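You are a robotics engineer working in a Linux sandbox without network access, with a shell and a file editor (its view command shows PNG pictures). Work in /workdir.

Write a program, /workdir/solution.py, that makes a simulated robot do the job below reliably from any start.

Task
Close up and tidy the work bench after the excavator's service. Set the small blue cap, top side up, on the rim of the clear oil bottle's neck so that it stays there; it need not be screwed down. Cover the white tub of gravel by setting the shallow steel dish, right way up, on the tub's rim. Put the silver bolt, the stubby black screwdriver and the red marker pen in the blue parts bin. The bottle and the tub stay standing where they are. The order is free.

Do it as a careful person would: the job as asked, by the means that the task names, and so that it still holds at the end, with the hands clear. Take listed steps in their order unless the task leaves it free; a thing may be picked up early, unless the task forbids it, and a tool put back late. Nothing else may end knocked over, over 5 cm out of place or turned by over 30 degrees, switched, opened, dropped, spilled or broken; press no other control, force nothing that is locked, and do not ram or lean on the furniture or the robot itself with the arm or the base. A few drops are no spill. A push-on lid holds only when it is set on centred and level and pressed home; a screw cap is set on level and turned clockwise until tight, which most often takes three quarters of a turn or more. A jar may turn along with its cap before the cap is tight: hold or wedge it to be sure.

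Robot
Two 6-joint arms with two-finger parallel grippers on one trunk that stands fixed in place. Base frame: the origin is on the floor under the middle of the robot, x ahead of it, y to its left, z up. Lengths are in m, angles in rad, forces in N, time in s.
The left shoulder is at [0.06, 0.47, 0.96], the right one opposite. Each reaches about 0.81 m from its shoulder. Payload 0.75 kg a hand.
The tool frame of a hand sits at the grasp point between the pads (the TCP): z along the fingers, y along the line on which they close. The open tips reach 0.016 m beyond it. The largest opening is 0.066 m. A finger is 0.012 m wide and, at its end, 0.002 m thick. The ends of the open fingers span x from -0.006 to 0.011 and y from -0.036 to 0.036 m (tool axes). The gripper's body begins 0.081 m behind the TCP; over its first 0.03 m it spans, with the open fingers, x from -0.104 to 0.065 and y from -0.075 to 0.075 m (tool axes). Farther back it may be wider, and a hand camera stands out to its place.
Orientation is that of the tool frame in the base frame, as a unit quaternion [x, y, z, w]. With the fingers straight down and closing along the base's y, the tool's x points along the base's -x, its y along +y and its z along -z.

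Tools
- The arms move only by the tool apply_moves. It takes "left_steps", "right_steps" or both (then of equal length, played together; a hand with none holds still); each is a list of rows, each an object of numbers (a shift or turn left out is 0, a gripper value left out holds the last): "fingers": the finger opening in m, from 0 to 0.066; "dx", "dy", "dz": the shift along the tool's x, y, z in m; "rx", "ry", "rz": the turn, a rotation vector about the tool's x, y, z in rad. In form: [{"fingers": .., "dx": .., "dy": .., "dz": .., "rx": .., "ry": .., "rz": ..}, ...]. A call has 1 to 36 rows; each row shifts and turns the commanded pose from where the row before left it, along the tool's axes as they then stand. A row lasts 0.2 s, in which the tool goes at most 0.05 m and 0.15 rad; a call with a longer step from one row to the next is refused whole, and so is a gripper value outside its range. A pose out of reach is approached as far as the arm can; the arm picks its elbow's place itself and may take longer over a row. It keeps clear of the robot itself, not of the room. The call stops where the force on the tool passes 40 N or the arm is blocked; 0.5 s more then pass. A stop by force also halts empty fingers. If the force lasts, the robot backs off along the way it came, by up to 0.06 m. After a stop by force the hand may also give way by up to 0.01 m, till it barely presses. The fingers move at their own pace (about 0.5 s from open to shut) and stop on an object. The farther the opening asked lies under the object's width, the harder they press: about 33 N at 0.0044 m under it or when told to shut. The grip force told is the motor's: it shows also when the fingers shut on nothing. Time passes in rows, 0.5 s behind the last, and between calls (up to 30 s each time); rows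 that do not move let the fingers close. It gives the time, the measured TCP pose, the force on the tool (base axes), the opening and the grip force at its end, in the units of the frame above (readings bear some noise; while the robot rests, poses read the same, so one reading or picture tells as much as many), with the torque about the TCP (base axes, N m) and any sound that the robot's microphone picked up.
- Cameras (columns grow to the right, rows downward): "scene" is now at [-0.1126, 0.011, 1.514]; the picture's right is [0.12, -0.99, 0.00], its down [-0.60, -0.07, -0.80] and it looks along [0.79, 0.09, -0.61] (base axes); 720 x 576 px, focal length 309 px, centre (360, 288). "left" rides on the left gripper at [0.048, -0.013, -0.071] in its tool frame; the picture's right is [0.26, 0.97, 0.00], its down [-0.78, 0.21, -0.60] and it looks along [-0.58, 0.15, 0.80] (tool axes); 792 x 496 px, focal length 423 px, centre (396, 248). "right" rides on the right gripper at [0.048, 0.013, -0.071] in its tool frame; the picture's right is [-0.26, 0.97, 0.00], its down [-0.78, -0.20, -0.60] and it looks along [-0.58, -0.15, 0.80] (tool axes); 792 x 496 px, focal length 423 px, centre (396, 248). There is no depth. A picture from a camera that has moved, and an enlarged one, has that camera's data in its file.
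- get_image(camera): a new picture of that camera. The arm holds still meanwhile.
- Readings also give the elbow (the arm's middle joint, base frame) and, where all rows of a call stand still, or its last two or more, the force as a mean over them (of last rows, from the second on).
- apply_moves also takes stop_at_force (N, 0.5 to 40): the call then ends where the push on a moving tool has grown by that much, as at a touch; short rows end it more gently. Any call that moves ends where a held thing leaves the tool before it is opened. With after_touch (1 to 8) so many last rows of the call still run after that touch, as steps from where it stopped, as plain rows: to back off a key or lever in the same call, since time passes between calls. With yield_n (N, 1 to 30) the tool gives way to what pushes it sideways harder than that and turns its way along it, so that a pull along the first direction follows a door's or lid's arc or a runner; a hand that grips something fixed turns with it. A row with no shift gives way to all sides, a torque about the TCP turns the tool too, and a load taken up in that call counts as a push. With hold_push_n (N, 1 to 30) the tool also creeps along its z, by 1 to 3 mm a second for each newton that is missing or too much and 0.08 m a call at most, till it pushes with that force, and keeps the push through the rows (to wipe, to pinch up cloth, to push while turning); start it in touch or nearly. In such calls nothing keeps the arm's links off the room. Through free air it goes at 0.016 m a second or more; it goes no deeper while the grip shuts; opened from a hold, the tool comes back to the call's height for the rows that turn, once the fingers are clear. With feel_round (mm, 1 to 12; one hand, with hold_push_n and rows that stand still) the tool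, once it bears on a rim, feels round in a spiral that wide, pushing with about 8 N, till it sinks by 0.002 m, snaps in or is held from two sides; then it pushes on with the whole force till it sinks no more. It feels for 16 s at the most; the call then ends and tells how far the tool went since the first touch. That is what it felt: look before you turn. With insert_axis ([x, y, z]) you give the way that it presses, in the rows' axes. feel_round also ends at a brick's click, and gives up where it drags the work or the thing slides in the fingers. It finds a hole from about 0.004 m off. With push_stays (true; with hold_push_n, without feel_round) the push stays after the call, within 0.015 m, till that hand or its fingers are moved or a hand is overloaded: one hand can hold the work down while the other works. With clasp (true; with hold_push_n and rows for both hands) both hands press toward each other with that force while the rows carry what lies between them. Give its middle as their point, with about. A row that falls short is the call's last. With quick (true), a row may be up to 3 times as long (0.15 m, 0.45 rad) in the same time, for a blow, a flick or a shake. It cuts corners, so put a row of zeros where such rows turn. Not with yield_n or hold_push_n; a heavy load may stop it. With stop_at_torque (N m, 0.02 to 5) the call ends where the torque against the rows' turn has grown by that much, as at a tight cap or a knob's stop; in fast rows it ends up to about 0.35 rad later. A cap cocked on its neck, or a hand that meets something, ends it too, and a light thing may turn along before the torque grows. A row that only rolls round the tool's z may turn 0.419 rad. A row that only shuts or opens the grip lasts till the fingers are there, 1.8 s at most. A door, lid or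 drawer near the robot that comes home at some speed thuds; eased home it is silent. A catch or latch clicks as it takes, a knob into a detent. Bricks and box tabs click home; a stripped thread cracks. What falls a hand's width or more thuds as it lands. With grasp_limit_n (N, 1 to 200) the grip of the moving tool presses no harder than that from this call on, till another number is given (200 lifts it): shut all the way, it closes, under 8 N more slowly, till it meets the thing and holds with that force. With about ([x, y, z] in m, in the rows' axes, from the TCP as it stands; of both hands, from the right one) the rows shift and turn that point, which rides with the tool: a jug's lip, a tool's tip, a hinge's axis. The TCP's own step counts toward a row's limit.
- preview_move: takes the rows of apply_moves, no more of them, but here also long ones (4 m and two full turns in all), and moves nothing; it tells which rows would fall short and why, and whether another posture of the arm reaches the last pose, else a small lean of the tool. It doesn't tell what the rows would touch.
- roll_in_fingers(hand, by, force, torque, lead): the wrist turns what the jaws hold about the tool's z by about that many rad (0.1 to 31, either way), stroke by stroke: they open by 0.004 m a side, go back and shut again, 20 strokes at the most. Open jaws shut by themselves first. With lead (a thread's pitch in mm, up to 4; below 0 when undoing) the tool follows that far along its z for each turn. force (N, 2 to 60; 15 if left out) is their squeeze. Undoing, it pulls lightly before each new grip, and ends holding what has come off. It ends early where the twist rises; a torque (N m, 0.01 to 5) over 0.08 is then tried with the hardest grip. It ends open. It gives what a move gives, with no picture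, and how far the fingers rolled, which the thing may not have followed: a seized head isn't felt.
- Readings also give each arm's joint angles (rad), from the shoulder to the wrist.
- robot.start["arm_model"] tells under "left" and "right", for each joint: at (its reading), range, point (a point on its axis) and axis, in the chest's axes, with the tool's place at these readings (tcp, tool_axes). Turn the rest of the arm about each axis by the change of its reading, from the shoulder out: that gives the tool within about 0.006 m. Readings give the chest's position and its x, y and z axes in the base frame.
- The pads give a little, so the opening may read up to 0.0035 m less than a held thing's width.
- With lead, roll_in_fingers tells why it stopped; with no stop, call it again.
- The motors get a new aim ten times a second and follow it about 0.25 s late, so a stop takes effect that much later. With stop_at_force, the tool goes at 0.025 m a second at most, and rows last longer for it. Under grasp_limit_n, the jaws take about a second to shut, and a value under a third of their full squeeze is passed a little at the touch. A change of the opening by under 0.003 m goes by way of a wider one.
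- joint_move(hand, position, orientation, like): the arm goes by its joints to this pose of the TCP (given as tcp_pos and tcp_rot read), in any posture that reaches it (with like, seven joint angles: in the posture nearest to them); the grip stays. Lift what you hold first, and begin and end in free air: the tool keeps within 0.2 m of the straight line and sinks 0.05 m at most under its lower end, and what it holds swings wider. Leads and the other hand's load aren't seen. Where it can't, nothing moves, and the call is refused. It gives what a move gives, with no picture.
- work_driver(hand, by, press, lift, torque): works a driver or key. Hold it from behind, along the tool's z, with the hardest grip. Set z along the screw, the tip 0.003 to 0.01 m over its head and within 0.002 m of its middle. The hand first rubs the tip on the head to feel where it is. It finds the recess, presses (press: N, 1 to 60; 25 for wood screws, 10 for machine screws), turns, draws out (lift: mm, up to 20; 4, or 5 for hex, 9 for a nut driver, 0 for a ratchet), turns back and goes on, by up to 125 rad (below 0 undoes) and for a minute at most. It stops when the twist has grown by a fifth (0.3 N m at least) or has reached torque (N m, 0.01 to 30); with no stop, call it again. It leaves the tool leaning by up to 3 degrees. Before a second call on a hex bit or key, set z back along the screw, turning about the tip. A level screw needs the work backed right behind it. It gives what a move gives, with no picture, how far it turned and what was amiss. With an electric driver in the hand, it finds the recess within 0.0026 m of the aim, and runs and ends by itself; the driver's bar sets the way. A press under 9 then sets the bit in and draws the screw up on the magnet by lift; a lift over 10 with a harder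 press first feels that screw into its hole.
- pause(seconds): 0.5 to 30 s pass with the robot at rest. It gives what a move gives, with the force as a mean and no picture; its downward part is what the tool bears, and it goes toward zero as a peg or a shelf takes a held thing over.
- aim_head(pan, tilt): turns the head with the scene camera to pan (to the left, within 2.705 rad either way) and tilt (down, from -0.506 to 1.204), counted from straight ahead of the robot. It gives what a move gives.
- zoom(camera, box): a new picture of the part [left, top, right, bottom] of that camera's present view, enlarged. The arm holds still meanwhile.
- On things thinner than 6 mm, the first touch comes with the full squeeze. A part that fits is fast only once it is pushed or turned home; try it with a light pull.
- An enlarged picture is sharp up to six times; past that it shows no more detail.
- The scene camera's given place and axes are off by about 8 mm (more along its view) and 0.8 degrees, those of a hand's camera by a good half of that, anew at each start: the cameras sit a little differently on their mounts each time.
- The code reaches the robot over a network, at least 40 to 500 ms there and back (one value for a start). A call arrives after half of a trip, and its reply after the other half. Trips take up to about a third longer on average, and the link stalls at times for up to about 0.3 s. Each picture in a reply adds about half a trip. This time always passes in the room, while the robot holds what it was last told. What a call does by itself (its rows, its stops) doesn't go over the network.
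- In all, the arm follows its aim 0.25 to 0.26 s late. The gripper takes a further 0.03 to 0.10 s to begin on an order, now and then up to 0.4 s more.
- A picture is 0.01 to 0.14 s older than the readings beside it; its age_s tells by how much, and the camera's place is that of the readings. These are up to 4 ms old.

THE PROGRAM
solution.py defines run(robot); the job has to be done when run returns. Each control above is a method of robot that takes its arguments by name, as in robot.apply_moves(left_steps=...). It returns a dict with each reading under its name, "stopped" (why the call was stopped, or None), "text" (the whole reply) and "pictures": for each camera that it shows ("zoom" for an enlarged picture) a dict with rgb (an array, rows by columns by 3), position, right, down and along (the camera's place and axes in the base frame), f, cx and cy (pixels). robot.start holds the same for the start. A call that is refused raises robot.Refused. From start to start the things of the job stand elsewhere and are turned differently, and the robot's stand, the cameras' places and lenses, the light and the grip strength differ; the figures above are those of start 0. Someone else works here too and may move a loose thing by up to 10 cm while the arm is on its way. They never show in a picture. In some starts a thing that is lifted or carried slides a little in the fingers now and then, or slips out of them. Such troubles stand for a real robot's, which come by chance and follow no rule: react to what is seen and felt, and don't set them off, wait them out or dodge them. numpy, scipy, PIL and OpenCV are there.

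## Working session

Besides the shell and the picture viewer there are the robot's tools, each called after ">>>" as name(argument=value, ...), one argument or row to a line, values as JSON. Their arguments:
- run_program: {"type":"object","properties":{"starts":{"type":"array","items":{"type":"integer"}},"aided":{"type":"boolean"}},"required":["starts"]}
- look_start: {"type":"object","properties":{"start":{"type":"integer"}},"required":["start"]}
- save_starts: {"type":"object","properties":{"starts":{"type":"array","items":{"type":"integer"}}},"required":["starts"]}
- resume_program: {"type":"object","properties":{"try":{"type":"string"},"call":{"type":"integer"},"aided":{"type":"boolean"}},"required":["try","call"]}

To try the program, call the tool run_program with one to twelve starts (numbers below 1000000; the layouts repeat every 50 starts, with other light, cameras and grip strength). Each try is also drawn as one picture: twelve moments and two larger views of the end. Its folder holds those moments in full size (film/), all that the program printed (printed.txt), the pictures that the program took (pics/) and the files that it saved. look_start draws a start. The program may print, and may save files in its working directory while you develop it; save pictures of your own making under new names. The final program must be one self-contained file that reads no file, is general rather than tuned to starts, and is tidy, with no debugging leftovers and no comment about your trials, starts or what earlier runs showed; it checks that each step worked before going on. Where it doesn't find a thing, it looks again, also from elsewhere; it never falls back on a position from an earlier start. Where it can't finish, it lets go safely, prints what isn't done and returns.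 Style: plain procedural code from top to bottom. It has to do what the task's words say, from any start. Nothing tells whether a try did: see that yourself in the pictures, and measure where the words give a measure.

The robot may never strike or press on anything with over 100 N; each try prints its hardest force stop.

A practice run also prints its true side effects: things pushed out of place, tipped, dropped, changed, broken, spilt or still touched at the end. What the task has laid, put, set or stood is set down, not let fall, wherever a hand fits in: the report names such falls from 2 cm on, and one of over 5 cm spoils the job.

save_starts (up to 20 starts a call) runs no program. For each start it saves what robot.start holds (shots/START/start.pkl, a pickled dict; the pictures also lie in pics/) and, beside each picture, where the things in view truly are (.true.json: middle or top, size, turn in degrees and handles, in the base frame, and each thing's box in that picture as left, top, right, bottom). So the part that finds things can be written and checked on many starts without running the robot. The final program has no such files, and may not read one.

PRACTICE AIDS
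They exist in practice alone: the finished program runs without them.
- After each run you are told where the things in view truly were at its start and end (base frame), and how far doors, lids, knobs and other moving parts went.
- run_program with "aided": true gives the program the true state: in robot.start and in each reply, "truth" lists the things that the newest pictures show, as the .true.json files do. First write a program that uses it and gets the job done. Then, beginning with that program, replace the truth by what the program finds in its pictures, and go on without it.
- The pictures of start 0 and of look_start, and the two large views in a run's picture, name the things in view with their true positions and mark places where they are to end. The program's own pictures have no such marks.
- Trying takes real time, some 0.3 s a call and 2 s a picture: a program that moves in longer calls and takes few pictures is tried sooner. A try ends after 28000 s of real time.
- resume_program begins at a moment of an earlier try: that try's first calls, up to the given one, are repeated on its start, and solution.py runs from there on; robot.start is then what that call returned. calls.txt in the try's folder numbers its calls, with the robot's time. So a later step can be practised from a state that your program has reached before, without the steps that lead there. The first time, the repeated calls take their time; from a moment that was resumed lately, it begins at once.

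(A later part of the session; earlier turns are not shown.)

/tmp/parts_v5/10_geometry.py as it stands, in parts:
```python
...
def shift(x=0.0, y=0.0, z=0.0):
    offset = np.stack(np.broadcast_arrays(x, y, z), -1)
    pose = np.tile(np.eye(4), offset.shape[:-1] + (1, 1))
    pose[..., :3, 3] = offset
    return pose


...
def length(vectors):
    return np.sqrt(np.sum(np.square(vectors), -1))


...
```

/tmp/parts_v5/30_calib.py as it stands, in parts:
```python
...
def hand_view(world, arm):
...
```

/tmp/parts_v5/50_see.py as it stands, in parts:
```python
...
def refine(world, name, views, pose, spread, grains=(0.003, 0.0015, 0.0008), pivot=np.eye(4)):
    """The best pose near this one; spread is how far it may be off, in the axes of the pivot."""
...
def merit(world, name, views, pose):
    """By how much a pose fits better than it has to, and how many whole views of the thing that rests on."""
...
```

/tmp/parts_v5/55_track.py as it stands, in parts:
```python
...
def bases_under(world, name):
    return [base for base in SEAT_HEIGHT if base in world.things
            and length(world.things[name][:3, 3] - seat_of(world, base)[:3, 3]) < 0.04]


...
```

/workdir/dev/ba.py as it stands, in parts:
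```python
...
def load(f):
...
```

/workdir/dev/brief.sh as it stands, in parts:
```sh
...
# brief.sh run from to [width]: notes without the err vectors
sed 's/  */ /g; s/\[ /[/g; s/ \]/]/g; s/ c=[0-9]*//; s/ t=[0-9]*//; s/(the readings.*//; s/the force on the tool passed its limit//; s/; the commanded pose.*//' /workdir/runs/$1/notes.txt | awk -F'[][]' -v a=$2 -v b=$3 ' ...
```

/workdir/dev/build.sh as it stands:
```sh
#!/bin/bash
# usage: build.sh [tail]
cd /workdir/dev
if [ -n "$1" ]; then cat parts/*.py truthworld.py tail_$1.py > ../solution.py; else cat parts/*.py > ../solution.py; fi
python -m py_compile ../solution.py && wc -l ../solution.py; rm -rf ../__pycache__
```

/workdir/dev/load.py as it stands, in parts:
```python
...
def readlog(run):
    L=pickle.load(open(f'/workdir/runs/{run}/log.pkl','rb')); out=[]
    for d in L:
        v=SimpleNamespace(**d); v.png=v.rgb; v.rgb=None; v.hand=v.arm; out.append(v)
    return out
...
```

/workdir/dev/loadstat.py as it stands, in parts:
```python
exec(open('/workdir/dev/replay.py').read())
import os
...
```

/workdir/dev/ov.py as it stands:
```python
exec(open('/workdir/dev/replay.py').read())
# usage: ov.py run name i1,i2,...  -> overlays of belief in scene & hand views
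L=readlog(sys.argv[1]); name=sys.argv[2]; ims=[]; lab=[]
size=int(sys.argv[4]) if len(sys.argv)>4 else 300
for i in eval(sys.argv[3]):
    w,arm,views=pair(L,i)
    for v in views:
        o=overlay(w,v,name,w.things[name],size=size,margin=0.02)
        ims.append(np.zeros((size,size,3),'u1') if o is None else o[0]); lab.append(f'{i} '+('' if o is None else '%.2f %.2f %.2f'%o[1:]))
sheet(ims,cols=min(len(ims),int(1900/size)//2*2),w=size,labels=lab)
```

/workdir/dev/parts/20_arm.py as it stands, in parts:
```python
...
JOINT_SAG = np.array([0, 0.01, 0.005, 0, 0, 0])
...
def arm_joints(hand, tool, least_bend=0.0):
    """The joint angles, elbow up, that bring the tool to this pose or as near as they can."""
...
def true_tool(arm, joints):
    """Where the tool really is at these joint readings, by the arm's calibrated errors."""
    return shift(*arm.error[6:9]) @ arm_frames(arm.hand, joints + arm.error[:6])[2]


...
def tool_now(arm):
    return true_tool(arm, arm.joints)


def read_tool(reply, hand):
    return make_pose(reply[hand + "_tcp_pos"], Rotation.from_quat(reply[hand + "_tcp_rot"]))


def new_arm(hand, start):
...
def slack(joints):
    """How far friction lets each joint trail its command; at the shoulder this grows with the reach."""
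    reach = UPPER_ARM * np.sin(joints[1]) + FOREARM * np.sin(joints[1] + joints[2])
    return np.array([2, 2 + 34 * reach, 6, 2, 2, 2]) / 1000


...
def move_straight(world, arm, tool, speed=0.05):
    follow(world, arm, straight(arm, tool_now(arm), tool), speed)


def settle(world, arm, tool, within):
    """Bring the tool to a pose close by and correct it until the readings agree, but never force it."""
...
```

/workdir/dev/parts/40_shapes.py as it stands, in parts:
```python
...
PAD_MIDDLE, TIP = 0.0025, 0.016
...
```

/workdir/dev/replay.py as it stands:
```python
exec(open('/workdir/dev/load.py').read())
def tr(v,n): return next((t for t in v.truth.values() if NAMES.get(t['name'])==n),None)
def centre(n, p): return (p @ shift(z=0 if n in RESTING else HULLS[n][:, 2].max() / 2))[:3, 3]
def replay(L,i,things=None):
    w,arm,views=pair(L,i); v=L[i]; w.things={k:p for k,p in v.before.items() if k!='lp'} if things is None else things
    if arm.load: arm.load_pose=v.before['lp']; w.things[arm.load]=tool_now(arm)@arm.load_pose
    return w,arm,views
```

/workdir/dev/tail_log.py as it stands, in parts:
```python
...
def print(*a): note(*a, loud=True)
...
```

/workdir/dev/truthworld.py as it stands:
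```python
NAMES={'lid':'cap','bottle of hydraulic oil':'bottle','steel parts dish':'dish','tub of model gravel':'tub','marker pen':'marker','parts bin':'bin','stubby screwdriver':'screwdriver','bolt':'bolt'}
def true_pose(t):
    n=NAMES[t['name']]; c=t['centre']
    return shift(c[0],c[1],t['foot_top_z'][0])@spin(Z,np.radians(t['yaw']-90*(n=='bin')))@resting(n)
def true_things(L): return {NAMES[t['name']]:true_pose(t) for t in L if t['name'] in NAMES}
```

```bash
cd /workdir/dev; python capstat.py '025*' '026*' '027*' '028*' '030*' 2>&1 | awk '/^0/{r=$1;next}{print r,$0}' | sed 's/est err//; s/yaw [0-9.]* //; s/  */ /g; s/\[ /[/g; s/_start/_/' | cut -c1-140; cat sheet.py; python ov.py 030_start88 cap 141,153,155 300
```

```text
025_50 89 [0.5 0.1 0.1] res [-0.6 -0.0 0.1] => off 1.1 [-1.1 -0.2] tilt 1 lean 6 y [0.7 -0.7] -> 0 
025_51 85 [0.1 -0.2 0.1] res [0.3 0.5 0.3] => off 0.8 [0.3 0.7] tilt 0 lean 33 y [0.4 -0.9] -> 0 
025_55 95 [-1.1 0.3 -0.6] res [0.1 -0.9 -0.2] => off 1.7 [1.2 -1.1] tilt 1 lean 1 y [1.0 0.1] -> 0 
025_56 107 [0.2 -0.4 1.0] res [0.2 -0.1 0.2] => off 0.3 [-0.1 0.3] tilt 1 lean 10 y [0.8 -0.6] -> 0 
025_57 83 [0.3 -0.0 0.5] res [-0.2 0.3 0.7] => off 0.5 [-0.4 0.3] tilt 1 lean 1 y [0.3 -1.0] -> 0 
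025_58 87 [0.9 0.3 -0.3] res [-0.2 -0.1 -0.6] => off 1.1 [-1.1 -0.4] tilt 1 lean 33 y [0.5 -0.9] -> 0 
025_60 83 [-0.0 -0.0 0.5] res [-0.1 0.3 -0.1] => off 0.3 [-0.1 0.3] tilt 1 lean 1 y [1.0 -0.1] -> 0 
025_61 127 [0.2 -0.0 0.9] res [-0.6 0.1 0.2] => off 0.8 [-0.8 0.1] tilt 0 lean 7 y [0.1 -1.0] -> 0 
025_62 83 [0.8 0.1 0.6] res [0.5 -0.4 0.6] => off 0.5 [-0.3 -0.5] tilt 1 lean 14 y [-0.6 -0.8] -> 0 
025_64 83 [0.1 -1.0 1.4] res [-0.1 -0.3 0.5] => off 0.7 [-0.2 0.6] tilt 0 lean 26 y [0.8 -0.6] -> 0 
025_65 83 [0.4 0.1 0.5] res [-0.7 0.2 0.3] => off 1.1 [-1.1 0.1] tilt 0 lean 4 y [-0.5 -0.9] -> 0 
025_66 99 [-0.5 -0.7 0.4] res [0.0 0.0 -0.1] => off 0.9 [0.6 0.7] tilt 0 lean 22 y [0.5 -0.9] -> 0 
026_53 91 [-0.6 0.1 1.0] res [0.1 0.2 0.5] => off 0.7 [0.7 0.1] tilt 2 lean 21 y [0.6 -0.8] -> 0 
026_68 85 [0.8 0.7 -0.5] res [0.8 -0.1 0.1] => off 0.8 [0.1 -0.8] tilt 1 lean 21 y [0.9 -0.4] -> 0 
026_70 87 [1.9 0.9 0.9] res [0.5 -0.1 0.3] => off 1.8 [-1.5 -1.1] tilt 1 lean 1 y [1.0 -0.3] -> 0 
026_72 85 [1.0 -0.1 -0.8] res [0.1 0.6 0.4] => off 1.1 [-0.9 0.7] tilt 1 lean 39 y [0.1 -1.0] -> 0 
026_73 89 [0.1 0.8 -0.0] res [0.3 -0.4 -0.2] => off 1.3 [0.3 -1.3] tilt 1 lean 34 y [0.2 -1.0] -> 0 
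026_74 87 [1.0 -0.2 -0.2] res [-0.3 0.2 0.4] => off 1.3 [-1.2 0.3] tilt 0 lean 31 y [0.6 -0.8] -> 0 
026_75 97 [0.7 -0.9 0.6] res [-0.4 1.3 0.8] => off 2.4 [-1.1 2.2] tilt 3 lean 20 y [0.2 -1.0] -> 23 [-1.0 3.0]
026_75 109 [0.6 -0.2 0.2] res [0.3 0.1 1.0] => off 0.4 [-0.3 0.3] tilt 1 lean 19 y [0.8 -0.6] -> 0 
026_76 107 [-0.4 -0.3 1.2] res [0.2 0.1 0.5] => off 0.7 [0.6 0.4] tilt 2 lean 2 y [-1.0 -0.0] -> 0 
026_77 99 [0.3 -0.2 -0.6] res [0.0 -0.2 0.4] => off 0.3 [-0.3 -0.0] tilt 1 lean 14 y [0.1 -1.0] -> 0 
026_81 83 [0.1 -0.5 0.4] res [-0.1 -0.3 -0.1] => off 0.3 [-0.3 0.2] tilt 1 lean 5 y [0.2 -1.0] -> 0 
026_82 99 [0.7 0.2 -0.4] res [0.6 0.2 -0.0] => off 0.1 [-0.1 0.0] tilt 0 lean 22 y [-0.5 -0.9] -> 0 
026_83 107 [-0.3 -0.5 0.8] res [-0.4 0.4 2.2] => off 0.9 [-0.1 0.9] tilt 2 lean 26 y [0.2 -1.0] -> 0 
027_52 105 [0.2 0.0 0.3] res [-0.5 -0.1 -0.3] => off 0.7 [-0.7 -0.1] tilt 3 lean 2 y [-0.8 0.6] -> 0 
027_67 97 [0.3 -0.1 -0.1] res [-0.2 0.3 0.5] => off 0.6 [-0.4 0.4] tilt 1 lean 30 y [0.0 -1.0] -> 0 
027_69 85 [0.1 -1.1 0.9] res [0.4 0.5 1.5] => off 1.5 [0.3 1.5] tilt 3 lean 34 y [0.2 -1.0] -> 0 
027_71 83 [0.8 -0.5 0.4] res [0.5 -0.4 0.1] => off 0.4 [-0.3 0.2] tilt 0 lean 18 y [0.6 -0.8] -> 0 
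027_78 133 [0.4 0.1 0.4] res [0.5 0.0 0.4] => off 0.1 [0.1 -0.1] tilt 1 lean 26 y [0.7 -0.7] -> 0 
027_79 97 [0.4 -0.4 0.8] res [-0.2 0.2 0.4] => off 0.8 [-0.6 0.6] tilt 0 lean 11 y [-0.7 -0.7] -> 0 
027_80 97 [0.6 -3.1 0.6] res [-0.5 -0.5 -0.5] => off 2.8 [-1.1 2.6] tilt 4 lean 19 y [-0.4 -0.9] -> 23 [-1.0 3.0]
027_80 115 [0.4 0.3 0.1] res [0.7 0.3 0.0] => off 0.4 [0.4 -0.1] tilt 4 lean 13 y [-0.5 -0.9] -> 0 
027_84 99 [1.5 -0.5 -0.8] res [-0.0 -0.2 -0.3] => off 1.6 [-1.6 0.3] tilt 12 lean 13 y [-0.0 -1.0] -> 0 
027_85 85 [0.6 0.1 -0.4] res [-0.2 -0.0 0.8] => off 0.9 [-0.9 -0.1] tilt 2 lean 31 y [0.0 -1.0] -> 0 
027_86 83 [-0.9 -0.5 1.3] res [-0.2 -0.5 1.0] => off 0.7 [0.7 0.0] tilt 1 lean 27 y [0.2 -1.0] -> 0 
027_87 85 [1.1 -0.5 -0.5] res [0.2 -0.1 -0.5] => off 1.0 [-0.9 0.4] tilt 0 lean 29 y [0.8 -0.6] -> 0 
027_88 101 [1.0 -0.4 0.8] res [0.4 0.4 -0.7] => off 1.0 [-0.6 0.8] tilt 1 lean 42 y [-0.3 1.0] -> 0 
028_102 103 [0.3 -0.5 -0.6] res [0.5 0.2 0.0] => off 0.7 [0.2 0.7] tilt 1 lean 0 y [0.8 -0.6] -> 0 
028_119 89 [-1.2 0.4 1.2] res [-0.3 -0.1 0.0] => off 1.0 [0.9 -0.5] tilt 4 lean 37 y [0.1 -1.0] -> 0 
028_133 95 [0.0 0.3 -0.0] res [-0.1 -0.6 0.0] => off 1.0 [-0.1 -1.0] tilt 1 lean 25 y [0.2 -1.0] -> 0 
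028_138 185 [2.1 0.2 -0.3] res [0.1 0.4 0.6] => off 2.1 [-2.1 0.2] tilt 1 lean 42 y [-0.3 1.0] -> 0 
028_52 101 [0.8 0.3 -1.0] res [0.4 0.3 -0.2] => off 0.5 [-0.5 -0.0] tilt 1 lean 1 y [-0.2 1.0] -> 0 
028_69 89 [-1.2 -0.2 0.3] res [0.2 -0.3 1.0] => off 1.5 [1.5 -0.1] tilt 2 lean 34 y [0.2 -1.0] -> 0 
028_88 177 [0.6 0.7 0.2] res [0.6 0.1 -1.0] => off 0.7 [0.0 -0.7] tilt 1 lean 41 y [-0.3 1.0] -> 0 
028_89 85 [-0.9 0.6 1.4] res [0.1 0.6 -0.1] => off 1.0 [1.0 0.1] tilt 3 lean 9 y [0.9 0.5] -> 0 
030_138 103 [1.3 0.5 -1.1] res [0.6 -0.5 0.3] => off 1.2 [-0.7 -1.0] tilt 0 lean 41 y [-0.3 1.0] -> 0 
030_188 127 [1.8 0.9 -0.9] res [-0.6 -0.6 -0.1] => off 2.8 [-2.4 -1.4] tilt 1 lean 42 y [-0.3 1.0] -> 22 [-2.0 -2.0]
030_188 139 [4.0 1.6 -6.6] res [0.4 -0.5 0.3] => off 4.2 [-3.6 -2.1] tilt 0 lean 51 y [0.1 -1.0] -> 41 [-5.0 -6.0]
030_188 157 [-0.3 -0.8 1.3] res [0.3 -0.6 -4.4] => off 0.6 [0.5 0.2] tilt 12 lean 41 y [0.5 -0.9] -> 0 
030_56 131 [0.0 -0.2 0.4] res [-0.9 0.0 0.0] => off 0.9 [-0.9 0.2] tilt 0 lean 10 y [0.8 -0.6] -> 0 
030_61 99 [-0.1 -0.8 0.4] res [0.3 -0.5 -0.3] => off 0.5 [0.4 0.3] tilt 0 lean 7 y [0.1 -1.0] -> 0 
030_73 85 [-0.6 0.3 -0.3] res [-0.8 1.1 -1.9] => off 0.8 [-0.2 0.7] tilt 2 lean 34 y [0.2 -1.0] -> 0 
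030_77 85 [0.5 0.2 -0.4] res [-0.2 -0.2 -0.4] => off 0.8 [-0.7 -0.4] tilt 0 lean 14 y [0.1 -1.0] -> 0 
030_83 107 [0.1 -0.0 0.5] res [-1.1 -0.0 1.6] => off 1.2 [-1.2 0.0] tilt 2 lean 23 y [0.2 -1.0] -> 0 
030_88 141 [1.5 -0.7 -0.1] res [-0.5 -1.2 6.8] => off 2.1 [-2.1 -0.5] tilt 1 lean 42 y [-0.3 1.0] -> 25 [-4.0 -1.0]
030_88 155 [3.1 1.4 -5.4] res [-0.3 0.9 1.3] => off 3.4 [-3.4 -0.5] tilt 1 lean 49 y [0.1 -1.0] -> 44 [2.0 -9.0]
import cv2,numpy as np
def sheet(ims,path='/tmp/m.png',cols=5,w=396,labels=None):
    h=max(int(round(i.shape[0]*w/i.shape[1])) for i in ims)
    out=np.zeros((h*((len(ims)+cols-1)//cols),w*cols,3),'u1')
    for k,i in enumerate(ims):
        if i.ndim==2: i=np.repeat(i[...,None],3,-1)
        a=cv2.resize(i,(w,int(round(i.shape[0]*w/i.shape[1]))),interpolation=cv2.INTER_AREA).copy()
        if labels: cv2.putText(a,str(labels[k]),(3,14),0,0.5,(255,255,0),1,cv2.LINE_AA)
        out[(k//cols)*h:(k//cols)*h+a.shape[0],(k%cols)*w:(k%cols+1)*w]=a
    cv2.imwrite(path,out[...,::-1])
```

View /tmp/m.png

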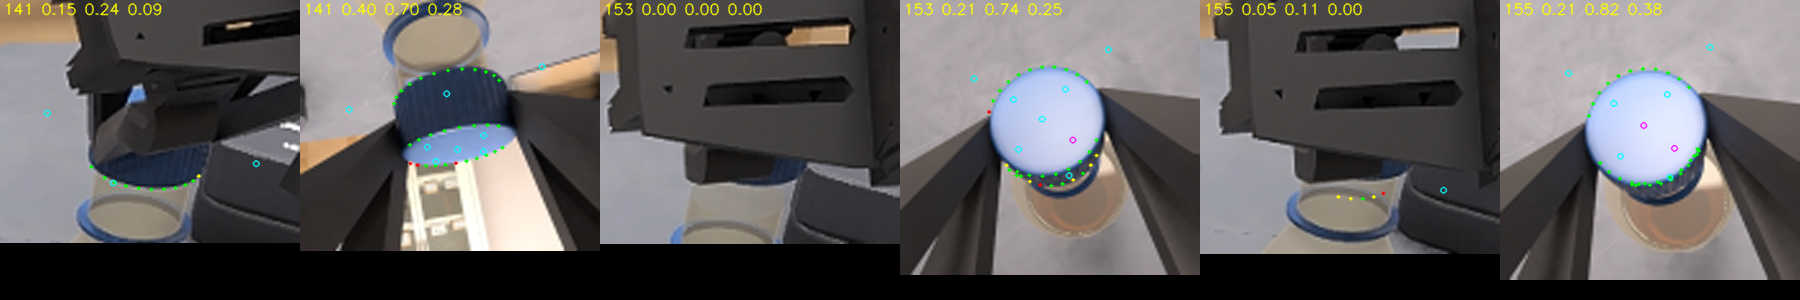

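```bash
cd /workdir/dev; cat > tail_probe.py <<'EOF'

import pickle
np.set_printoptions(precision=1, suppress=True, linewidth=200, floatmode='fixed', sign=' ')
def run(robot):
    d = pickle.load(open('/workdir/dev/probe_state.pkl', 'rb')); h = d['hand']
    arm = new_arm(h, pickle.load(open('/workdir/shots/88/start.pkl', 'rb')))
    vars(arm).update(d['arms'][h])
    w = SimpleNamespace(robot=robot, arms={h: arm})
    arm.reading = read_tool(robot.start, h)
    for _ in range(1): hand_view(w, arm)
    arm.reading_checks = np.vstack([arm.reading_checks] + [arm.reading_checks[-3:]] * 20); hand_view(w, arm)
    arm.command = arm.joints
    T0 = shift(z=0.025) @ tool_now(arm)
    move_straight(w, arm, shift(z=0.03) @ T0)
    global drive
    _d = drive
    def drive(world, arm, path, speed):
        a = arm.joints; c = arm.command; _d(world, arm, path, speed)
        print('  want', (path[-1] - a)[:3] * 1000, 'got', (arm.joints - a)[:3] * 1000, 'lead', ((c + JOINT_SAG - a)[:3] * 1000), '->', (arm.command + JOINT_SAG - arm.joints)[:3] * 1000, 'miss', (tool_now(arm) - true_tool(arm, path[-1]))[:3, 3] * 1000)
    for dx, dy, dz in ((0, 0, 12), (1, 0, 3), (0, 0, 0), (0, 1, 12), (-1, 0, 3), (1, 0, 0), (0, 0, 12), (0, 0, 3), (-1, -1, 0)):
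        print('to', dx, dy, dz)
        settle(w, arm, shift(dx / 1000, dy / 1000, dz / 1000) @ T0, 0.0007 if dz == 0 else 0.0015 if dz == 3 else 0.004)
    print(slack(arm.joints) * 1000)
EOF
ls ../shots | tr '\n' ' '; ./build.sh probe
```

```text
0 1 10 11 12 13 14 15 16 17 18 19 2 20 21 22 23 24 25 26 27 28 29 3 30 31 32 33 34 35 36 37 38 39 4 5 6 7 8 9 1584 ../solution.py
```

>>> save_starts(
  starts=[88,77],
)

```text
shots/88: start.pkl, pics/000_scene.true.json, pics/000_right.true.json, pics/000_left.true.json
shots/77: start.pkl, pics/000_scene.true.json, pics/000_right.true.json, pics/000_left.true.json
```

>>> resume_program(
  try="030_start88",
  call=344,
)

```text
start 88: the program ran to its end; ended at 787 s after 30 calls; force stops 12, the hardest at 40 N; side effects: oil bottle/cap is still touched; dish was dropped, not set down; marker pen was let fall 5 cm into its place; picture: runs/032_start88/film.png
truly, at the start (base frame, m): lid middle [0.59, -0.35, 0.908], turned -90.0 degrees; bottle of hydraulic oil middle [0.676, -0.28, 0.994], turned -9.0 degrees; steel parts dish middle [0.67, 0.11, 0.921], turned -90.0 degrees; tub of model gravel middle [0.497, -0.117, 0.943], turned -102.0 degrees; marker pen middle [0.539, 0.505, 0.909], turned -5.0 degrees; parts bin middle [0.674, 0.333, 0.962], turned 112.0 degrees; stubby screwdriver middle [0.45, 0.284, 0.916], turned -64.0 degrees; bolt middle [0.52, 0.082, 0.909], turned 21.0 degrees
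truly, at the end (base frame, m): lid middle [0.675, -0.281, 1.123], turned -123.0 degrees; bottle of hydraulic oil middle [0.676, -0.28, 0.994], turned -9.0 degrees; steel parts dish middle [0.485, 0.01, 0.921], turned -85.0 degrees; tub of model gravel middle [0.495, -0.121, 0.943], turned -100.0 degrees; marker pen middle [0.502, 0.505, 0.909], turned -15.0 degrees; parts bin middle [0.674, 0.333, 0.962], turned 111.0 degrees; bolt middle [0.745, 0.333, 0.913], turned -57.0 degrees; right bench drawer middle [0.568, -0.22, 0.789], slid to 0.0 (shut 0.0, open 0.34); oil flow dial middle [0.878, -0.551, 0.956], turned to 0.0 degrees (shut -120.0, open 120.0); transmitter power switch middle [0.909, -0.523, 0.953], slid to -0.0 (shut -0.012, open 0.0); ink pad middle [1.02, -0.23, 0.908], turned -90.0 degrees; left stick middle [0.991, -0.478, 0.978], turned to 0.0 degrees (shut 0.0, open 25.0); left stick sideways middle [0.991, -0.478, 0.95], turned to -0.0 degrees (shut 0.0, open 25.0); right stick middle [0.899, -0.604, 0.978], turned to 0.0 degrees (shut 0.0, open 25.0); left track lever middle [0.973, -0.535, 0.971], turned to 0.0 degrees (shut 0.0, open 25.0); right track lever middle [0.947, -0.57, 0.971], turned to 0.0 degrees (shut 0.0, open 25.0)
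truly, parts that move: kitchen scale tare button slides from 0 (shut) to 2 (open) mm: -0 at the start, -0 to -0 on the way, -0 at the end; left bench drawer slides from 0 (shut) to 340 (open) mm: 0 at the start, 0 to 0 on the way, 0 at the end; charger start key slides from 0 (shut) to 2 (open) mm: -0 at the start, -0 to -0 on the way, -0 at the end; right bench drawer slides from 0 (shut) to 340 (open) mm: 0 at the start, 0 to 0 on the way, 0 at the end; oil flow dial turns from -120 (shut) to 120 (open) degrees: 0 at the start, 0 to 0 on the way, 0 at the end; right stick sideways turns from 0 (shut) to 25 (open) degrees: -0 at the start, -0 to -0 on the way, -0 at the end; left stick sideways turns from 0 (shut) to 25 (open) degrees: -0 at the start, -0 to -0 on the way, -0 at the end; transmitter power switch slides from -12 (shut) to 0 (open) mm: -0 at the start, -0 to -0 on the way, -0 at the end
19.6] got [ -1.0 -10.4  34.1] lead [ -0.3 -19.0  -1.1] -> [  0.7 -17.5   2.4] miss [-0.4  0.1 -0.8]
  want [  0.2   6.4 -14.5] got [ 1.0 -3.8 -7.9] lead [  0.7 -17.5   2.4] -> [-0.3 19.0 -7.6] miss [-0.7 -0.2  4.9]
  want [-0.8 10.2 -6.6] got [ 0.2 10.2 -4.6] lead [-0.3 19.0 -7.6] -> [-0.5 19.1 -6.5] miss [-0.2  0.7 -0.8]
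to 0 1 12
  want [  0.9 -16.3  -2.0] got [ -0.5   4.0 -32.6] lead [-0.5 19.1 -6.5] -> [ -0.0 -19.0   1.6] miss [ 2.1 -0.4 -2.7]
  want [  1.4 -20.3  30.6] got [  2.8 -15.7  16.9] lead [ -0.0 -19.0   1.6] -> [  0.6 -20.0   9.4] miss [-1.3  0.4  0.6]
to -1 0 3
  want [-2.8  6.7 13.7] got [-1.9 -9.7 37.1] lead [  0.6 -20.0   9.4] -> [-2.0 18.9  0.1] miss [-1.3  1.4  3.2]
  want [ -0.9  16.3 -23.4] got [  0.1  20.8 -27.9] lead [-2.0 18.9  0.1] -> [-2.0 17.9 -4.9] miss [ 0.7  0.9 -1.0]
  want [-0.9 -4.5  4.5] got [-0.4  2.5  4.2] lead [-2.0 17.9 -4.9] -> [ -1.6 -19.1   6.1] miss [ 0.2  0.0 -5.3]
  want [-0.5 -7.1  0.3] got [ 0.7 -5.8 -2.4] lead [ -1.6 -19.1   6.1] -> [ -2.0 -19.3   6.0] miss [-0.4 -0.1 -0.3]
to 1 0 0
  want [-2.3  4.7  2.7] got [-0.1 -1.5 26.2] lead [ -2.0 -19.3   6.0] -> [-2.0 19.1  0.1] miss [ 0.7  1.0 -3.1]
  want [ -2.3   6.2 -23.5] got [ -0.5   2.8 -33.6] lead [-2.0 19.1  0.1] -> [-2.0 19.0 -3.5] miss [-0.9  0.4  5.9]
  want [-1.7  3.4 10.1] got [-3.9 13.8 -7.2] lead [-2.0 19.0 -3.5] -> [-1.5 16.5  6.0] miss [ 0.4 -0.2 -1.4]
to 0 0 12
  want [  2.7 -27.9  17.3] got [ -2.1 -25.1  22.0] lead [-1.5 16.5  6.0] -> [  2.0 -19.6   4.8] miss [ 2.0 -1.6 -2.7]
  want [ 4.8 -2.7 -4.7] got [  5.5  -1.5 -10.8] lead [  2.0 -19.6   4.8] -> [  1.8 -18.9  -4.5] miss [-0.5  0.4  1.0]
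to 0 0 3
  want [-0.6 11.2  6.1] got [  0.8  12.3   9.2] lead [  1.8 -18.9  -4.5] -> [  1.0  18.8   5.2] miss [-0.3  0.2 -2.3]
  want [-1.5 -1.2 -3.1] got [  1.8   2.4 -22.1] lead [  1.0  18.8   5.2] -> [ -2.0 -19.0  -1.3] miss [ 0.2  0.9  4.8]
  want [-3.3 -3.6 18.9] got [ -1.9 -10.5  39.1] lead [ -2.0 -19.0  -1.3] -> [ -2.0 -17.3   1.0] miss [-0.2  1.4 -2.1]
to -1 -1 0
  want [ -2.7   9.9 -20.2] got [ -4.7   8.0 -25.1] lead [ -2.0 -17.3   1.0] -> [-1.5 19.5 -4.8] miss [-0.8 -0.9  2.5]
  want [ 2.0  1.9  4.9] got [ 1.8  5.2  4.2] lead [-1.5 19.5 -4.8] -> [  2.0  18.3   6.2] miss [-0.1 -1.2 -2.7]
  want [ 0.2 -3.3  0.7] got [ 0.8 -6.3 13.8] lead [  2.0  18.3   6.2] -> [  1.2 -18.3  -6.0] miss [ 0.1  0.1 -2.4]
  want [ -0.6   3.1 -13.1] got [-0.8  1.4 -7.7] lead [  1.2 -18.3  -6.0] -> [ 2.0 19.1 -7.3] miss [ 0.3  0.7 -0.3]
[  2.0  19.1   6.0   2.0   2.0   2.0]
```

```bash
cd /workdir/dev; python - <<'EOF'
s=open('tail_probe.py').read()
a=s.index("    global drive"); 
s=s[:a]+'''    global drive
    _d = drive; out = []
    def drive(world, arm, path, speed):
        a = arm.joints; c = arm.command; _d(world, arm, path, speed); b = arm.joints; c2 = arm.command
        r = robot.pause(seconds=1.0); q = arm_joints(h, shift(*arm.reading_error[:3]) @ read_tool(r, h) @ shift(*arm.reading_error[3:]))
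        v = hand_view(w, arm)
        J = np.array(r[h + '_joint angles'])[[0, 1, 3, 4, 5, 6]]
        k = [1, 2, 4]
        out.append('want %s got %s later %s pic %s enc %s miss %s' % ((path[-1] - a)[k] * 1000, (b - a)[k] * 1000, (q - b)[k] * 1000, (v.joints - q)[k] * 1000, (J - q)[k] * 1000, (tool_now(arm) - true_tool(arm, path[-1]))[[0, 2], 3] * 1000))
    for dx, dy, dz in ((0, 0, 12), (1, 0, 3), (0, 0, 0), (0, 1, 12), (-1, 0, 3), (1, 0, 0)):
        settle(w, arm, shift(dx / 1000, dy / 1000, dz / 1000) @ T0, 0.0007 if dz == 0 else 0.0015 if dz == 3 else 0.004)
    open('probe.txt', 'w').write('\\n'.join(out))
'''
open('tail_probe.py','w').write(s)
EOF
./build.sh probe
```

```text
1587 ../solution.py
```

>>> resume_program(
  try="030_start88",
  call=344,
)

```text
start 88: the program ran to its end; ended at 820 s after 66 calls; force stops 0; side effects: oil bottle/cap is still touched; dish was dropped, not set down; marker pen was let fall 5 cm into its place; picture: runs/033_start88/film.png
truly, at the start (base frame, m): lid middle [0.59, -0.35, 0.908], turned -90.0 degrees; bottle of hydraulic oil middle [0.676, -0.28, 0.994], turned -9.0 degrees; steel parts dish middle [0.67, 0.11, 0.921], turned -90.0 degrees; tub of model gravel middle [0.497, -0.117, 0.943], turned -102.0 degrees; marker pen middle [0.539, 0.505, 0.909], turned -5.0 degrees; parts bin middle [0.674, 0.333, 0.962], turned 112.0 degrees; stubby screwdriver middle [0.45, 0.284, 0.916], turned -64.0 degrees; bolt middle [0.52, 0.082, 0.909], turned 21.0 degrees
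truly, at the end (base frame, m): lid middle [0.675, -0.282, 1.132], turned -119.0 degrees; bottle of hydraulic oil middle [0.676, -0.28, 0.994], turned -9.0 degrees; steel parts dish middle [0.485, 0.01, 0.921], turned -85.0 degrees; tub of model gravel middle [0.495, -0.121, 0.943], turned -100.0 degrees; marker pen middle [0.502, 0.505, 0.909], turned -15.0 degrees; parts bin middle [0.674, 0.333, 0.962], turned 111.0 degrees; bolt middle [0.745, 0.333, 0.913], turned -57.0 degrees; right bench drawer middle [0.568, -0.22, 0.789], slid to 0.0 (shut 0.0, open 0.34); oil flow dial middle [0.878, -0.551, 0.956], turned to 0.0 degrees (shut -120.0, open 120.0); transmitter power switch middle [0.909, -0.523, 0.953], slid to -0.0 (shut -0.012, open 0.0); left stick middle [0.991, -0.478, 0.978], turned to 0.0 degrees (shut 0.0, open 25.0); ink pad middle [1.02, -0.23, 0.908], turned -90.0 degrees; left stick sideways middle [0.991, -0.478, 0.95], turned to -0.0 degrees (shut 0.0, open 25.0); right stick middle [0.899, -0.604, 0.978], turned to 0.0 degrees (shut 0.0, open 25.0); left track lever middle [0.973, -0.535, 0.971], turned to 0.0 degrees (shut 0.0, open 25.0); right track lever middle [0.947, -0.57, 0.971], turned to 0.0 degrees (shut 0.0, open 25.0)
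truly, parts that move: right bench drawer slides from 0 (shut) to 340 (open) mm: 0 at the start, 0 to 0 on the way, 0 at the end; transmitter power switch slides from -12 (shut) to 0 (open) mm: -0 at the start, -0 to -0 on the way, -0 at the end; oil flow dial turns from -120 (shut) to 120 (open) degrees: 0 at the start, 0 to 0 on the way, 0 at the end; left stick turns from 0 (shut) to 25 (open) degrees: 0 at the start, 0 to 0 on the way, 0 at the end; left stick sideways turns from 0 (shut) to 25 (open) degrees: -0 at the start, -0 to -0 on the way, -0 at the end; right stick turns from 0 (shut) to 25 (open) degrees: 0 at the start, 0 to 0 on the way, 0 at the end; left track lever turns from 0 (shut) to 25 (open) degrees: 0 at the start, 0 to 0 on the way, 0 at the end; right track lever turns from 0 (shut) to 25 (open) degrees: 0 at the start, 0 to 0 on the way, 0 at the end
```

```bash
cd /workdir/runs; cat $(ls -d 03[3-9]*_start88 | tail -1)/probe.txt
```

```text
want [ -1.1  40.7 -42.2] got [  2.7  45.6 -44.1] later [ 1.8 -3.9  2.3] pic [ 1.5 -3.9  3.3] enc [-192.5  188.2    5.7] miss [ 1.0 -3.9]
want [-7.2  2.8 -3.7] got [ 1.2 -1.6  1.8] later [-2.0 -0.4 -0.3] pic [ 1.1 -2.9  1.4] enc [-195.2  192.1    2.8] miss [ 0.8 -2.4]
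want [  5.8   7.8 -20.0] got [ -1.8  10.6 -23.0] later [ 4.6 -9.3  6.5] pic [-0.7  1.1 -0.8] enc [-195.1  193.8    0.9] miss [-0.8  4.2]
want [ 3.7  5.4 -2.7] got [  1.6  24.0 -16.8] later [ 0.3 -8.6  4.6] pic [-0.8  2.2 -1.4] enc [-194.3  195.3    0.9] miss [ 0.8 -1.9]
want [  2.6 -12.2  10.9] got [  0.9 -20.5  14.8] later [ 1.0 -4.2  1.3] pic [-2.1  4.6 -2.8] enc [-195.5  196.8    0.1] miss [-0.6  4.6]
want [ 6.0  7.9 -5.7] got [ 3.3  7.6 -4.1] later [ 2.5 -1.5  0.8] pic [-0.2  0.7  1.0] enc [-196.3  194.1    3.2] miss [-0.4  0.2]
want [ 0.4  1.1 -3.4] got [ 0.9 -0.5 -0.0] later [-1.7  4.9 -3.2] pic [ 0.0  0.0  1.0] enc [-193.3  191.0    3.5] miss [-0.4 -0.8]
want [ 1.2 -3.3 -1.2] got [  2.9 -10.4  -0.5] later [ 2.3 -4.9  2.6] pic [-1.4  3.3 -2.3] enc [-195.4  194.2    0.4] miss [ 0.3  1.8]
want [-2.5  8.6 -1.0] got [  2.2 -14.6  15.2] later [ -1.8  30.2 -20.5] pic [ 0.7 -1.2  1.2] enc [-192.3  189.3    5.0] miss [ 1.1 -4.2]
want [-3.6 -5.7  3.1] got [ -8.1  18.9 -16.6] later [-1.2  2.5 -1.3] pic [-1.9  2.4  0.1] enc [-193.8  192.1    3.7] miss [ 0.8 -4.5]
want [ -8.8 -29.6  37.3] got [ -1.7 -50.3  51.6] later [ 0.1 -2.1  0.1] pic [-0.4 -1.1  1.5] enc [-194.3  189.1    6.0] miss [-0.4  3.3]
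want [ -6.8  23.9 -15.9] got [ -8.9  42.6 -24.6] later [ 0.7 -0.9  0.2] pic [ 1.0 -3.1  2.5] enc [-194.7  188.4    4.8] miss [ 0.2 -4.9]
want [  0.4 -14.7   6.0] got [  2.6 -22.6   8.6] later [-0.7 -1.6 -0.4] pic [-1.0  0.9  0.5] enc [-191.6  187.7    6.1] miss [ 0.1  2.8]
want [ 10.8   8.5 -14.0] got [  3.0  20.1 -15.7] later [ 0.5  0.5 -1.2] pic [ 1.9 -4.2  3.3] enc [-193.1  189.1    5.5] miss [-1.2  0.1]
want [ 5.3 -7.9 -0.4] got [ 12.2 -25.9   2.3] later [ 2.2 -5.7  3.6] pic [ 0.5 -1.2  1.1] enc [-195.5  193.9    3.3] miss [ 1.3  3.0]
want [-9.6 24.8 -7.4] got [-6.2 32.1 -8.5] later [-5.1  7.9 -4.5] pic [ 0.6 -1.8  1.7] enc [-192.7  188.0    6.3] miss [ 0.4 -4.3]
want [  1.0 -13.5   4.0] got [-0.5 -2.9 -2.0] later [ 1.2 -2.7  1.2] pic [-2.1  3.8 -2.0] enc [-196.0  193.4    1.4] miss [ 0.4 -2.3]
want [  8.4 -11.6   0.8] got [  2.0 -16.1   2.6] later [  6.4 -13.4   7.1] pic [-0.1 -0.1 -0.4] enc [-195.3  193.1    0.7] miss [-1.1  6.3]
want [ 0.2 18.0 -8.5] got [ 0.4 12.9 -6.9] later [-2.2  6.5 -4.3] pic [ 3.6 -7.7  5.7] enc [-191.4  185.8    7.3] miss [ 0.0  1.2]
want [-1.6  6.3 -2.9] got [-2.2  4.7  1.3] later [ 1.9 -1.7  1.7] pic [-2.2  4.5 -1.7] enc [-194.5  194.6    2.7] miss [-1.2 -0.5]
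want [ 0.9 -1.2 -4.2] got [ -3.1 -19.6  -0.5] later [ 1.0 -2.2  1.7] pic [ 2.6 -5.7  3.9] enc [-192.2  188.9    6.2] miss [-0.6  9.8]
```

```bash
cd /workdir/dev; cat > /tmp/t2.py <<'EOF'
exec(open('/workdir/dev/replay.py').read())
import os
np.set_printoptions(precision=1,floatmode='fixed',sign=' ')
for run in [os.path.basename(p) for pat in sys.argv[1:] for p in sorted(glob.glob('/workdir/runs/'+pat))]:
    L=readlog(run)
    for i,v in enumerate(L[:-1]):
        if v.hand and v.tag not in('survey','stock') and v.arms[v.hand]['load']=='cap' and v.before.get('lp') is not None:
            w,arm,views=replay(L,i); pose=tool_now(arm)@arm.load_pose
            pivot=np.linalg.inv(arm.load_pose)@shift(x=PAD_MIDDLE,z=0.008); spread=np.array([0.003,0.001,0.002,0.015,0.08,0.02])
            P=[pose]+[refine(w,'cap',views,pose,spread*k,pivot=pivot) for k in (0.3,1.3)]
            M=[merit(w,'cap',views,p)[0] for p in P]
            if M[2]-0.05>max(M[0],M[1]-0.02):
                e0=centre('bottle',v.things['bottle'])-tr(v,'bottle')['centre']; e0[2]=0
                E=[length(centre('cap',p)-tr(v,'cap')['centre']-e0)*1000 for p in P]
                print(run,i,'merit %.2f %.2f %.2f'%tuple(M),'err %.1f %.1f %.1f'%tuple(E),'tilt',tr(v,'cap')['tilt'],*['%.0f'%np.degrees(np.arccos(p[2,2])) for p in P],'near' if bases_under(w,'cap') else '',flush=True)
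EOF
(python /tmp/t2.py '025*' '026*' > /tmp/a.txt & python /tmp/t2.py '027*' '028*' '030*' > /tmp/b.txt; wait); cat /tmp/a.txt /tmp/b.txt
```

```text
025_start50 83 merit 0.26 0.28 0.31 err 0.6 0.8 2.7 tilt 0 0 0 17 
025_start55 89 merit 0.11 0.19 0.23 err 1.6 1.4 1.6 tilt 1 0 1 20 
025_start58 81 merit 0.15 0.27 0.33 err 1.3 1.0 1.8 tilt 0 0 0 8 
025_start60 77 merit 0.13 0.21 0.32 err 1.3 0.9 0.7 tilt 1 0 0 0 
025_start62 77 merit 0.20 0.23 0.28 err 2.7 2.4 1.8 tilt 0 0 0 3 
025_start64 77 merit 0.08 0.34 0.42 err 2.2 1.8 1.3 tilt 0 0 2 1 
025_start65 77 merit 0.27 0.28 0.33 err 2.4 2.2 1.6 tilt 1 0 1 17 
025_start66 93 merit 0.28 0.31 0.35 err 2.5 2.1 1.6 tilt 0 0 0 3 
025_start66 95 merit 0.31 0.36 0.39 err 1.6 1.1 0.8 tilt 34 34 34 31 
025_start66 97 merit 0.30 0.35 0.39 err 0.5 1.0 1.3 tilt 1 0 0 5 near
026_start70 81 merit 0.12 0.22 0.29 err 1.3 0.5 0.6 tilt 0 0 0 1 
026_start70 87 merit 0.14 0.14 0.22 err 2.1 2.2 1.6 tilt 1 0 0 17 near
026_start72 79 merit 0.13 0.21 0.26 err 2.2 2.9 5.2 tilt 0 0 1 0 
026_start72 81 merit 0.05 0.13 0.18 err 1.4 0.7 2.7 tilt 3 3 3 10 
026_start73 87 merit 0.22 0.38 0.43 err 1.5 0.6 1.1 tilt 1 0 1 5 near
026_start74 81 merit 0.18 0.22 0.26 err 1.2 0.8 2.2 tilt 0 0 0 10 
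026_start75 91 merit 0.05 0.20 0.37 err 3.1 1.7 2.4 tilt 0 0 0 3 
026_start75 95 merit 0.35 0.38 0.42 err 2.2 1.8 1.7 tilt 5 0 1 1 near
026_start75 105 merit -0.08 0.07 0.38 err 2.3 1.7 0.6 tilt 21 22 22 21 near
026_start77 99 merit 0.35 0.38 0.42 err 0.7 0.7 0.7 tilt 1 0 1 0 near
026_start82 93 merit 0.15 0.22 0.25 err 1.7 1.1 1.1 tilt 0 0 1 4 
026_start82 97 merit 0.23 0.22 0.28 err 0.9 0.7 0.9 tilt 0 0 1 2 near
027_start69 79 merit 0.28 0.38 0.43 err 2.1 1.9 1.8 tilt 1 1 1 3 
027_start71 77 merit 0.38 0.42 0.49 err 1.5 1.0 1.0 tilt 1 0 0 3 
027_start78 129 merit 0.08 0.36 0.44 err 4.9 2.4 1.6 tilt 12 11 10 11 
027_start79 91 merit 0.05 0.16 0.24 err 3.5 2.6 1.4 tilt 0 0 0 0 
027_start79 93 merit 0.06 0.11 0.16 err 2.0 1.9 1.3 tilt 29 29 29 26 
027_start80 91 merit 0.11 0.21 0.31 err 2.0 1.6 1.2 tilt 0 0 1 2 
027_start80 95 merit 0.08 0.11 0.20 err 1.3 1.3 2.3 tilt 4 0 1 1 near
027_start84 93 merit 0.28 0.29 0.35 err 1.1 1.1 1.9 tilt 0 0 0 14 
027_start84 95 merit 0.16 0.22 0.26 err 1.7 1.3 1.9 tilt 6 7 8 20 
027_start85 79 merit 0.13 0.53 0.57 err 1.3 0.7 0.7 tilt 0 0 0 0 
027_start87 79 merit 0.34 0.51 0.57 err 1.2 0.7 1.0 tilt 0 0 0 0 
027_start88 95 merit 0.14 0.20 0.30 err 2.7 1.9 1.0 tilt 0 0 0 1 
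028_start102 97 merit 0.23 0.25 0.31 err 1.8 1.6 1.7 tilt 0 0 1 13 
028_start102 99 merit 0.23 0.24 0.33 err 1.4 1.3 0.5 tilt 9 9 9 10 
028_start133 89 merit 0.02 0.12 0.25 err 2.2 1.5 0.9 tilt 1 0 0 3 
028_start133 91 merit 0.27 0.40 0.43 err 0.9 1.2 1.4 tilt 3 1 2 5 
028_start138 165 merit -0.20 0.19 0.36 err 3.4 2.7 1.6 tilt 0 0 1 1 
028_start138 179 merit 0.08 0.17 0.33 err 2.6 2.2 1.0 tilt 0 0 1 1 
028_start88 171 merit 0.20 0.30 0.44 err 0.9 1.0 1.9 tilt 0 0 0 1 
028_start89 79 merit 0.22 0.24 0.29 err 3.0 2.9 4.4 tilt 0 0 1 15 
028_start89 81 merit 0.34 0.38 0.41 err 1.8 1.4 1.3 tilt 21 21 21 21 
030_start138 97 merit 0.03 0.28 0.43 err 3.3 2.3 1.0 tilt 0 0 1 1 
030_start138 101 merit 0.22 0.26 0.31 err 0.1 0.6 1.8 tilt 1 0 1 0 near
030_start188 121 merit 0.04 0.15 0.27 err 3.0 1.8 1.3 tilt 1 1 0 0 
030_start188 139 merit 0.14 0.15 0.26 err 1.4 1.4 7.9 tilt 0 0 1 12 near
030_start188 151 merit -0.10 -0.10 0.12 err 6.6 5.0 1.7 tilt 2 0 0 7 near
030_start188 153 merit 0.08 0.08 0.21 err 2.6 1.7 2.5 tilt 9 17 15 18 
030_start56 125 merit 0.17 0.35 0.38 err 2.1 1.4 1.1 tilt 0 0 1 1 
030_start61 93 merit 0.04 0.22 0.36 err 3.4 2.4 1.5 tilt 0 0 1 1 
030_start61 95 merit 0.06 0.27 0.30 err 3.4 1.8 1.6 tilt 24 23 24 24 
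030_start61 97 merit -0.12 0.15 0.39 err 6.2 3.0 1.2 tilt 1 0 5 0 near
030_start77 79 merit 0.35 0.37 0.42 err 0.7 0.7 0.2 tilt 0 0 0 1 
030_start83 101 merit -0.02 0.34 0.38 err 2.2 0.9 0.5 tilt 0 0 2 3 
030_start83 103 merit 0.18 0.20 0.44 err 3.7 3.4 0.9 tilt 46 47 45 43 
030_start88 135 merit 0.26 0.40 0.46 err 0.7 0.8 1.8 tilt 1 1 1 0 
030_start88 151 merit 0.11 0.19 0.25 err 2.5 1.7 0.9 tilt 24 27 26 34 near
030_start88 153 merit 0.04 0.09 0.15 err 1.6 1.3 7.4 tilt 2 0 1 11 near
030_start88 155 merit 0.04 0.03 0.18 err 1.5 1.5 6.4 tilt 1 0 1 11 near
030_start88 167 merit -0.46 -0.33 -0.15 err 6.6 5.5 3.2 tilt 44 42 44 52 near
```

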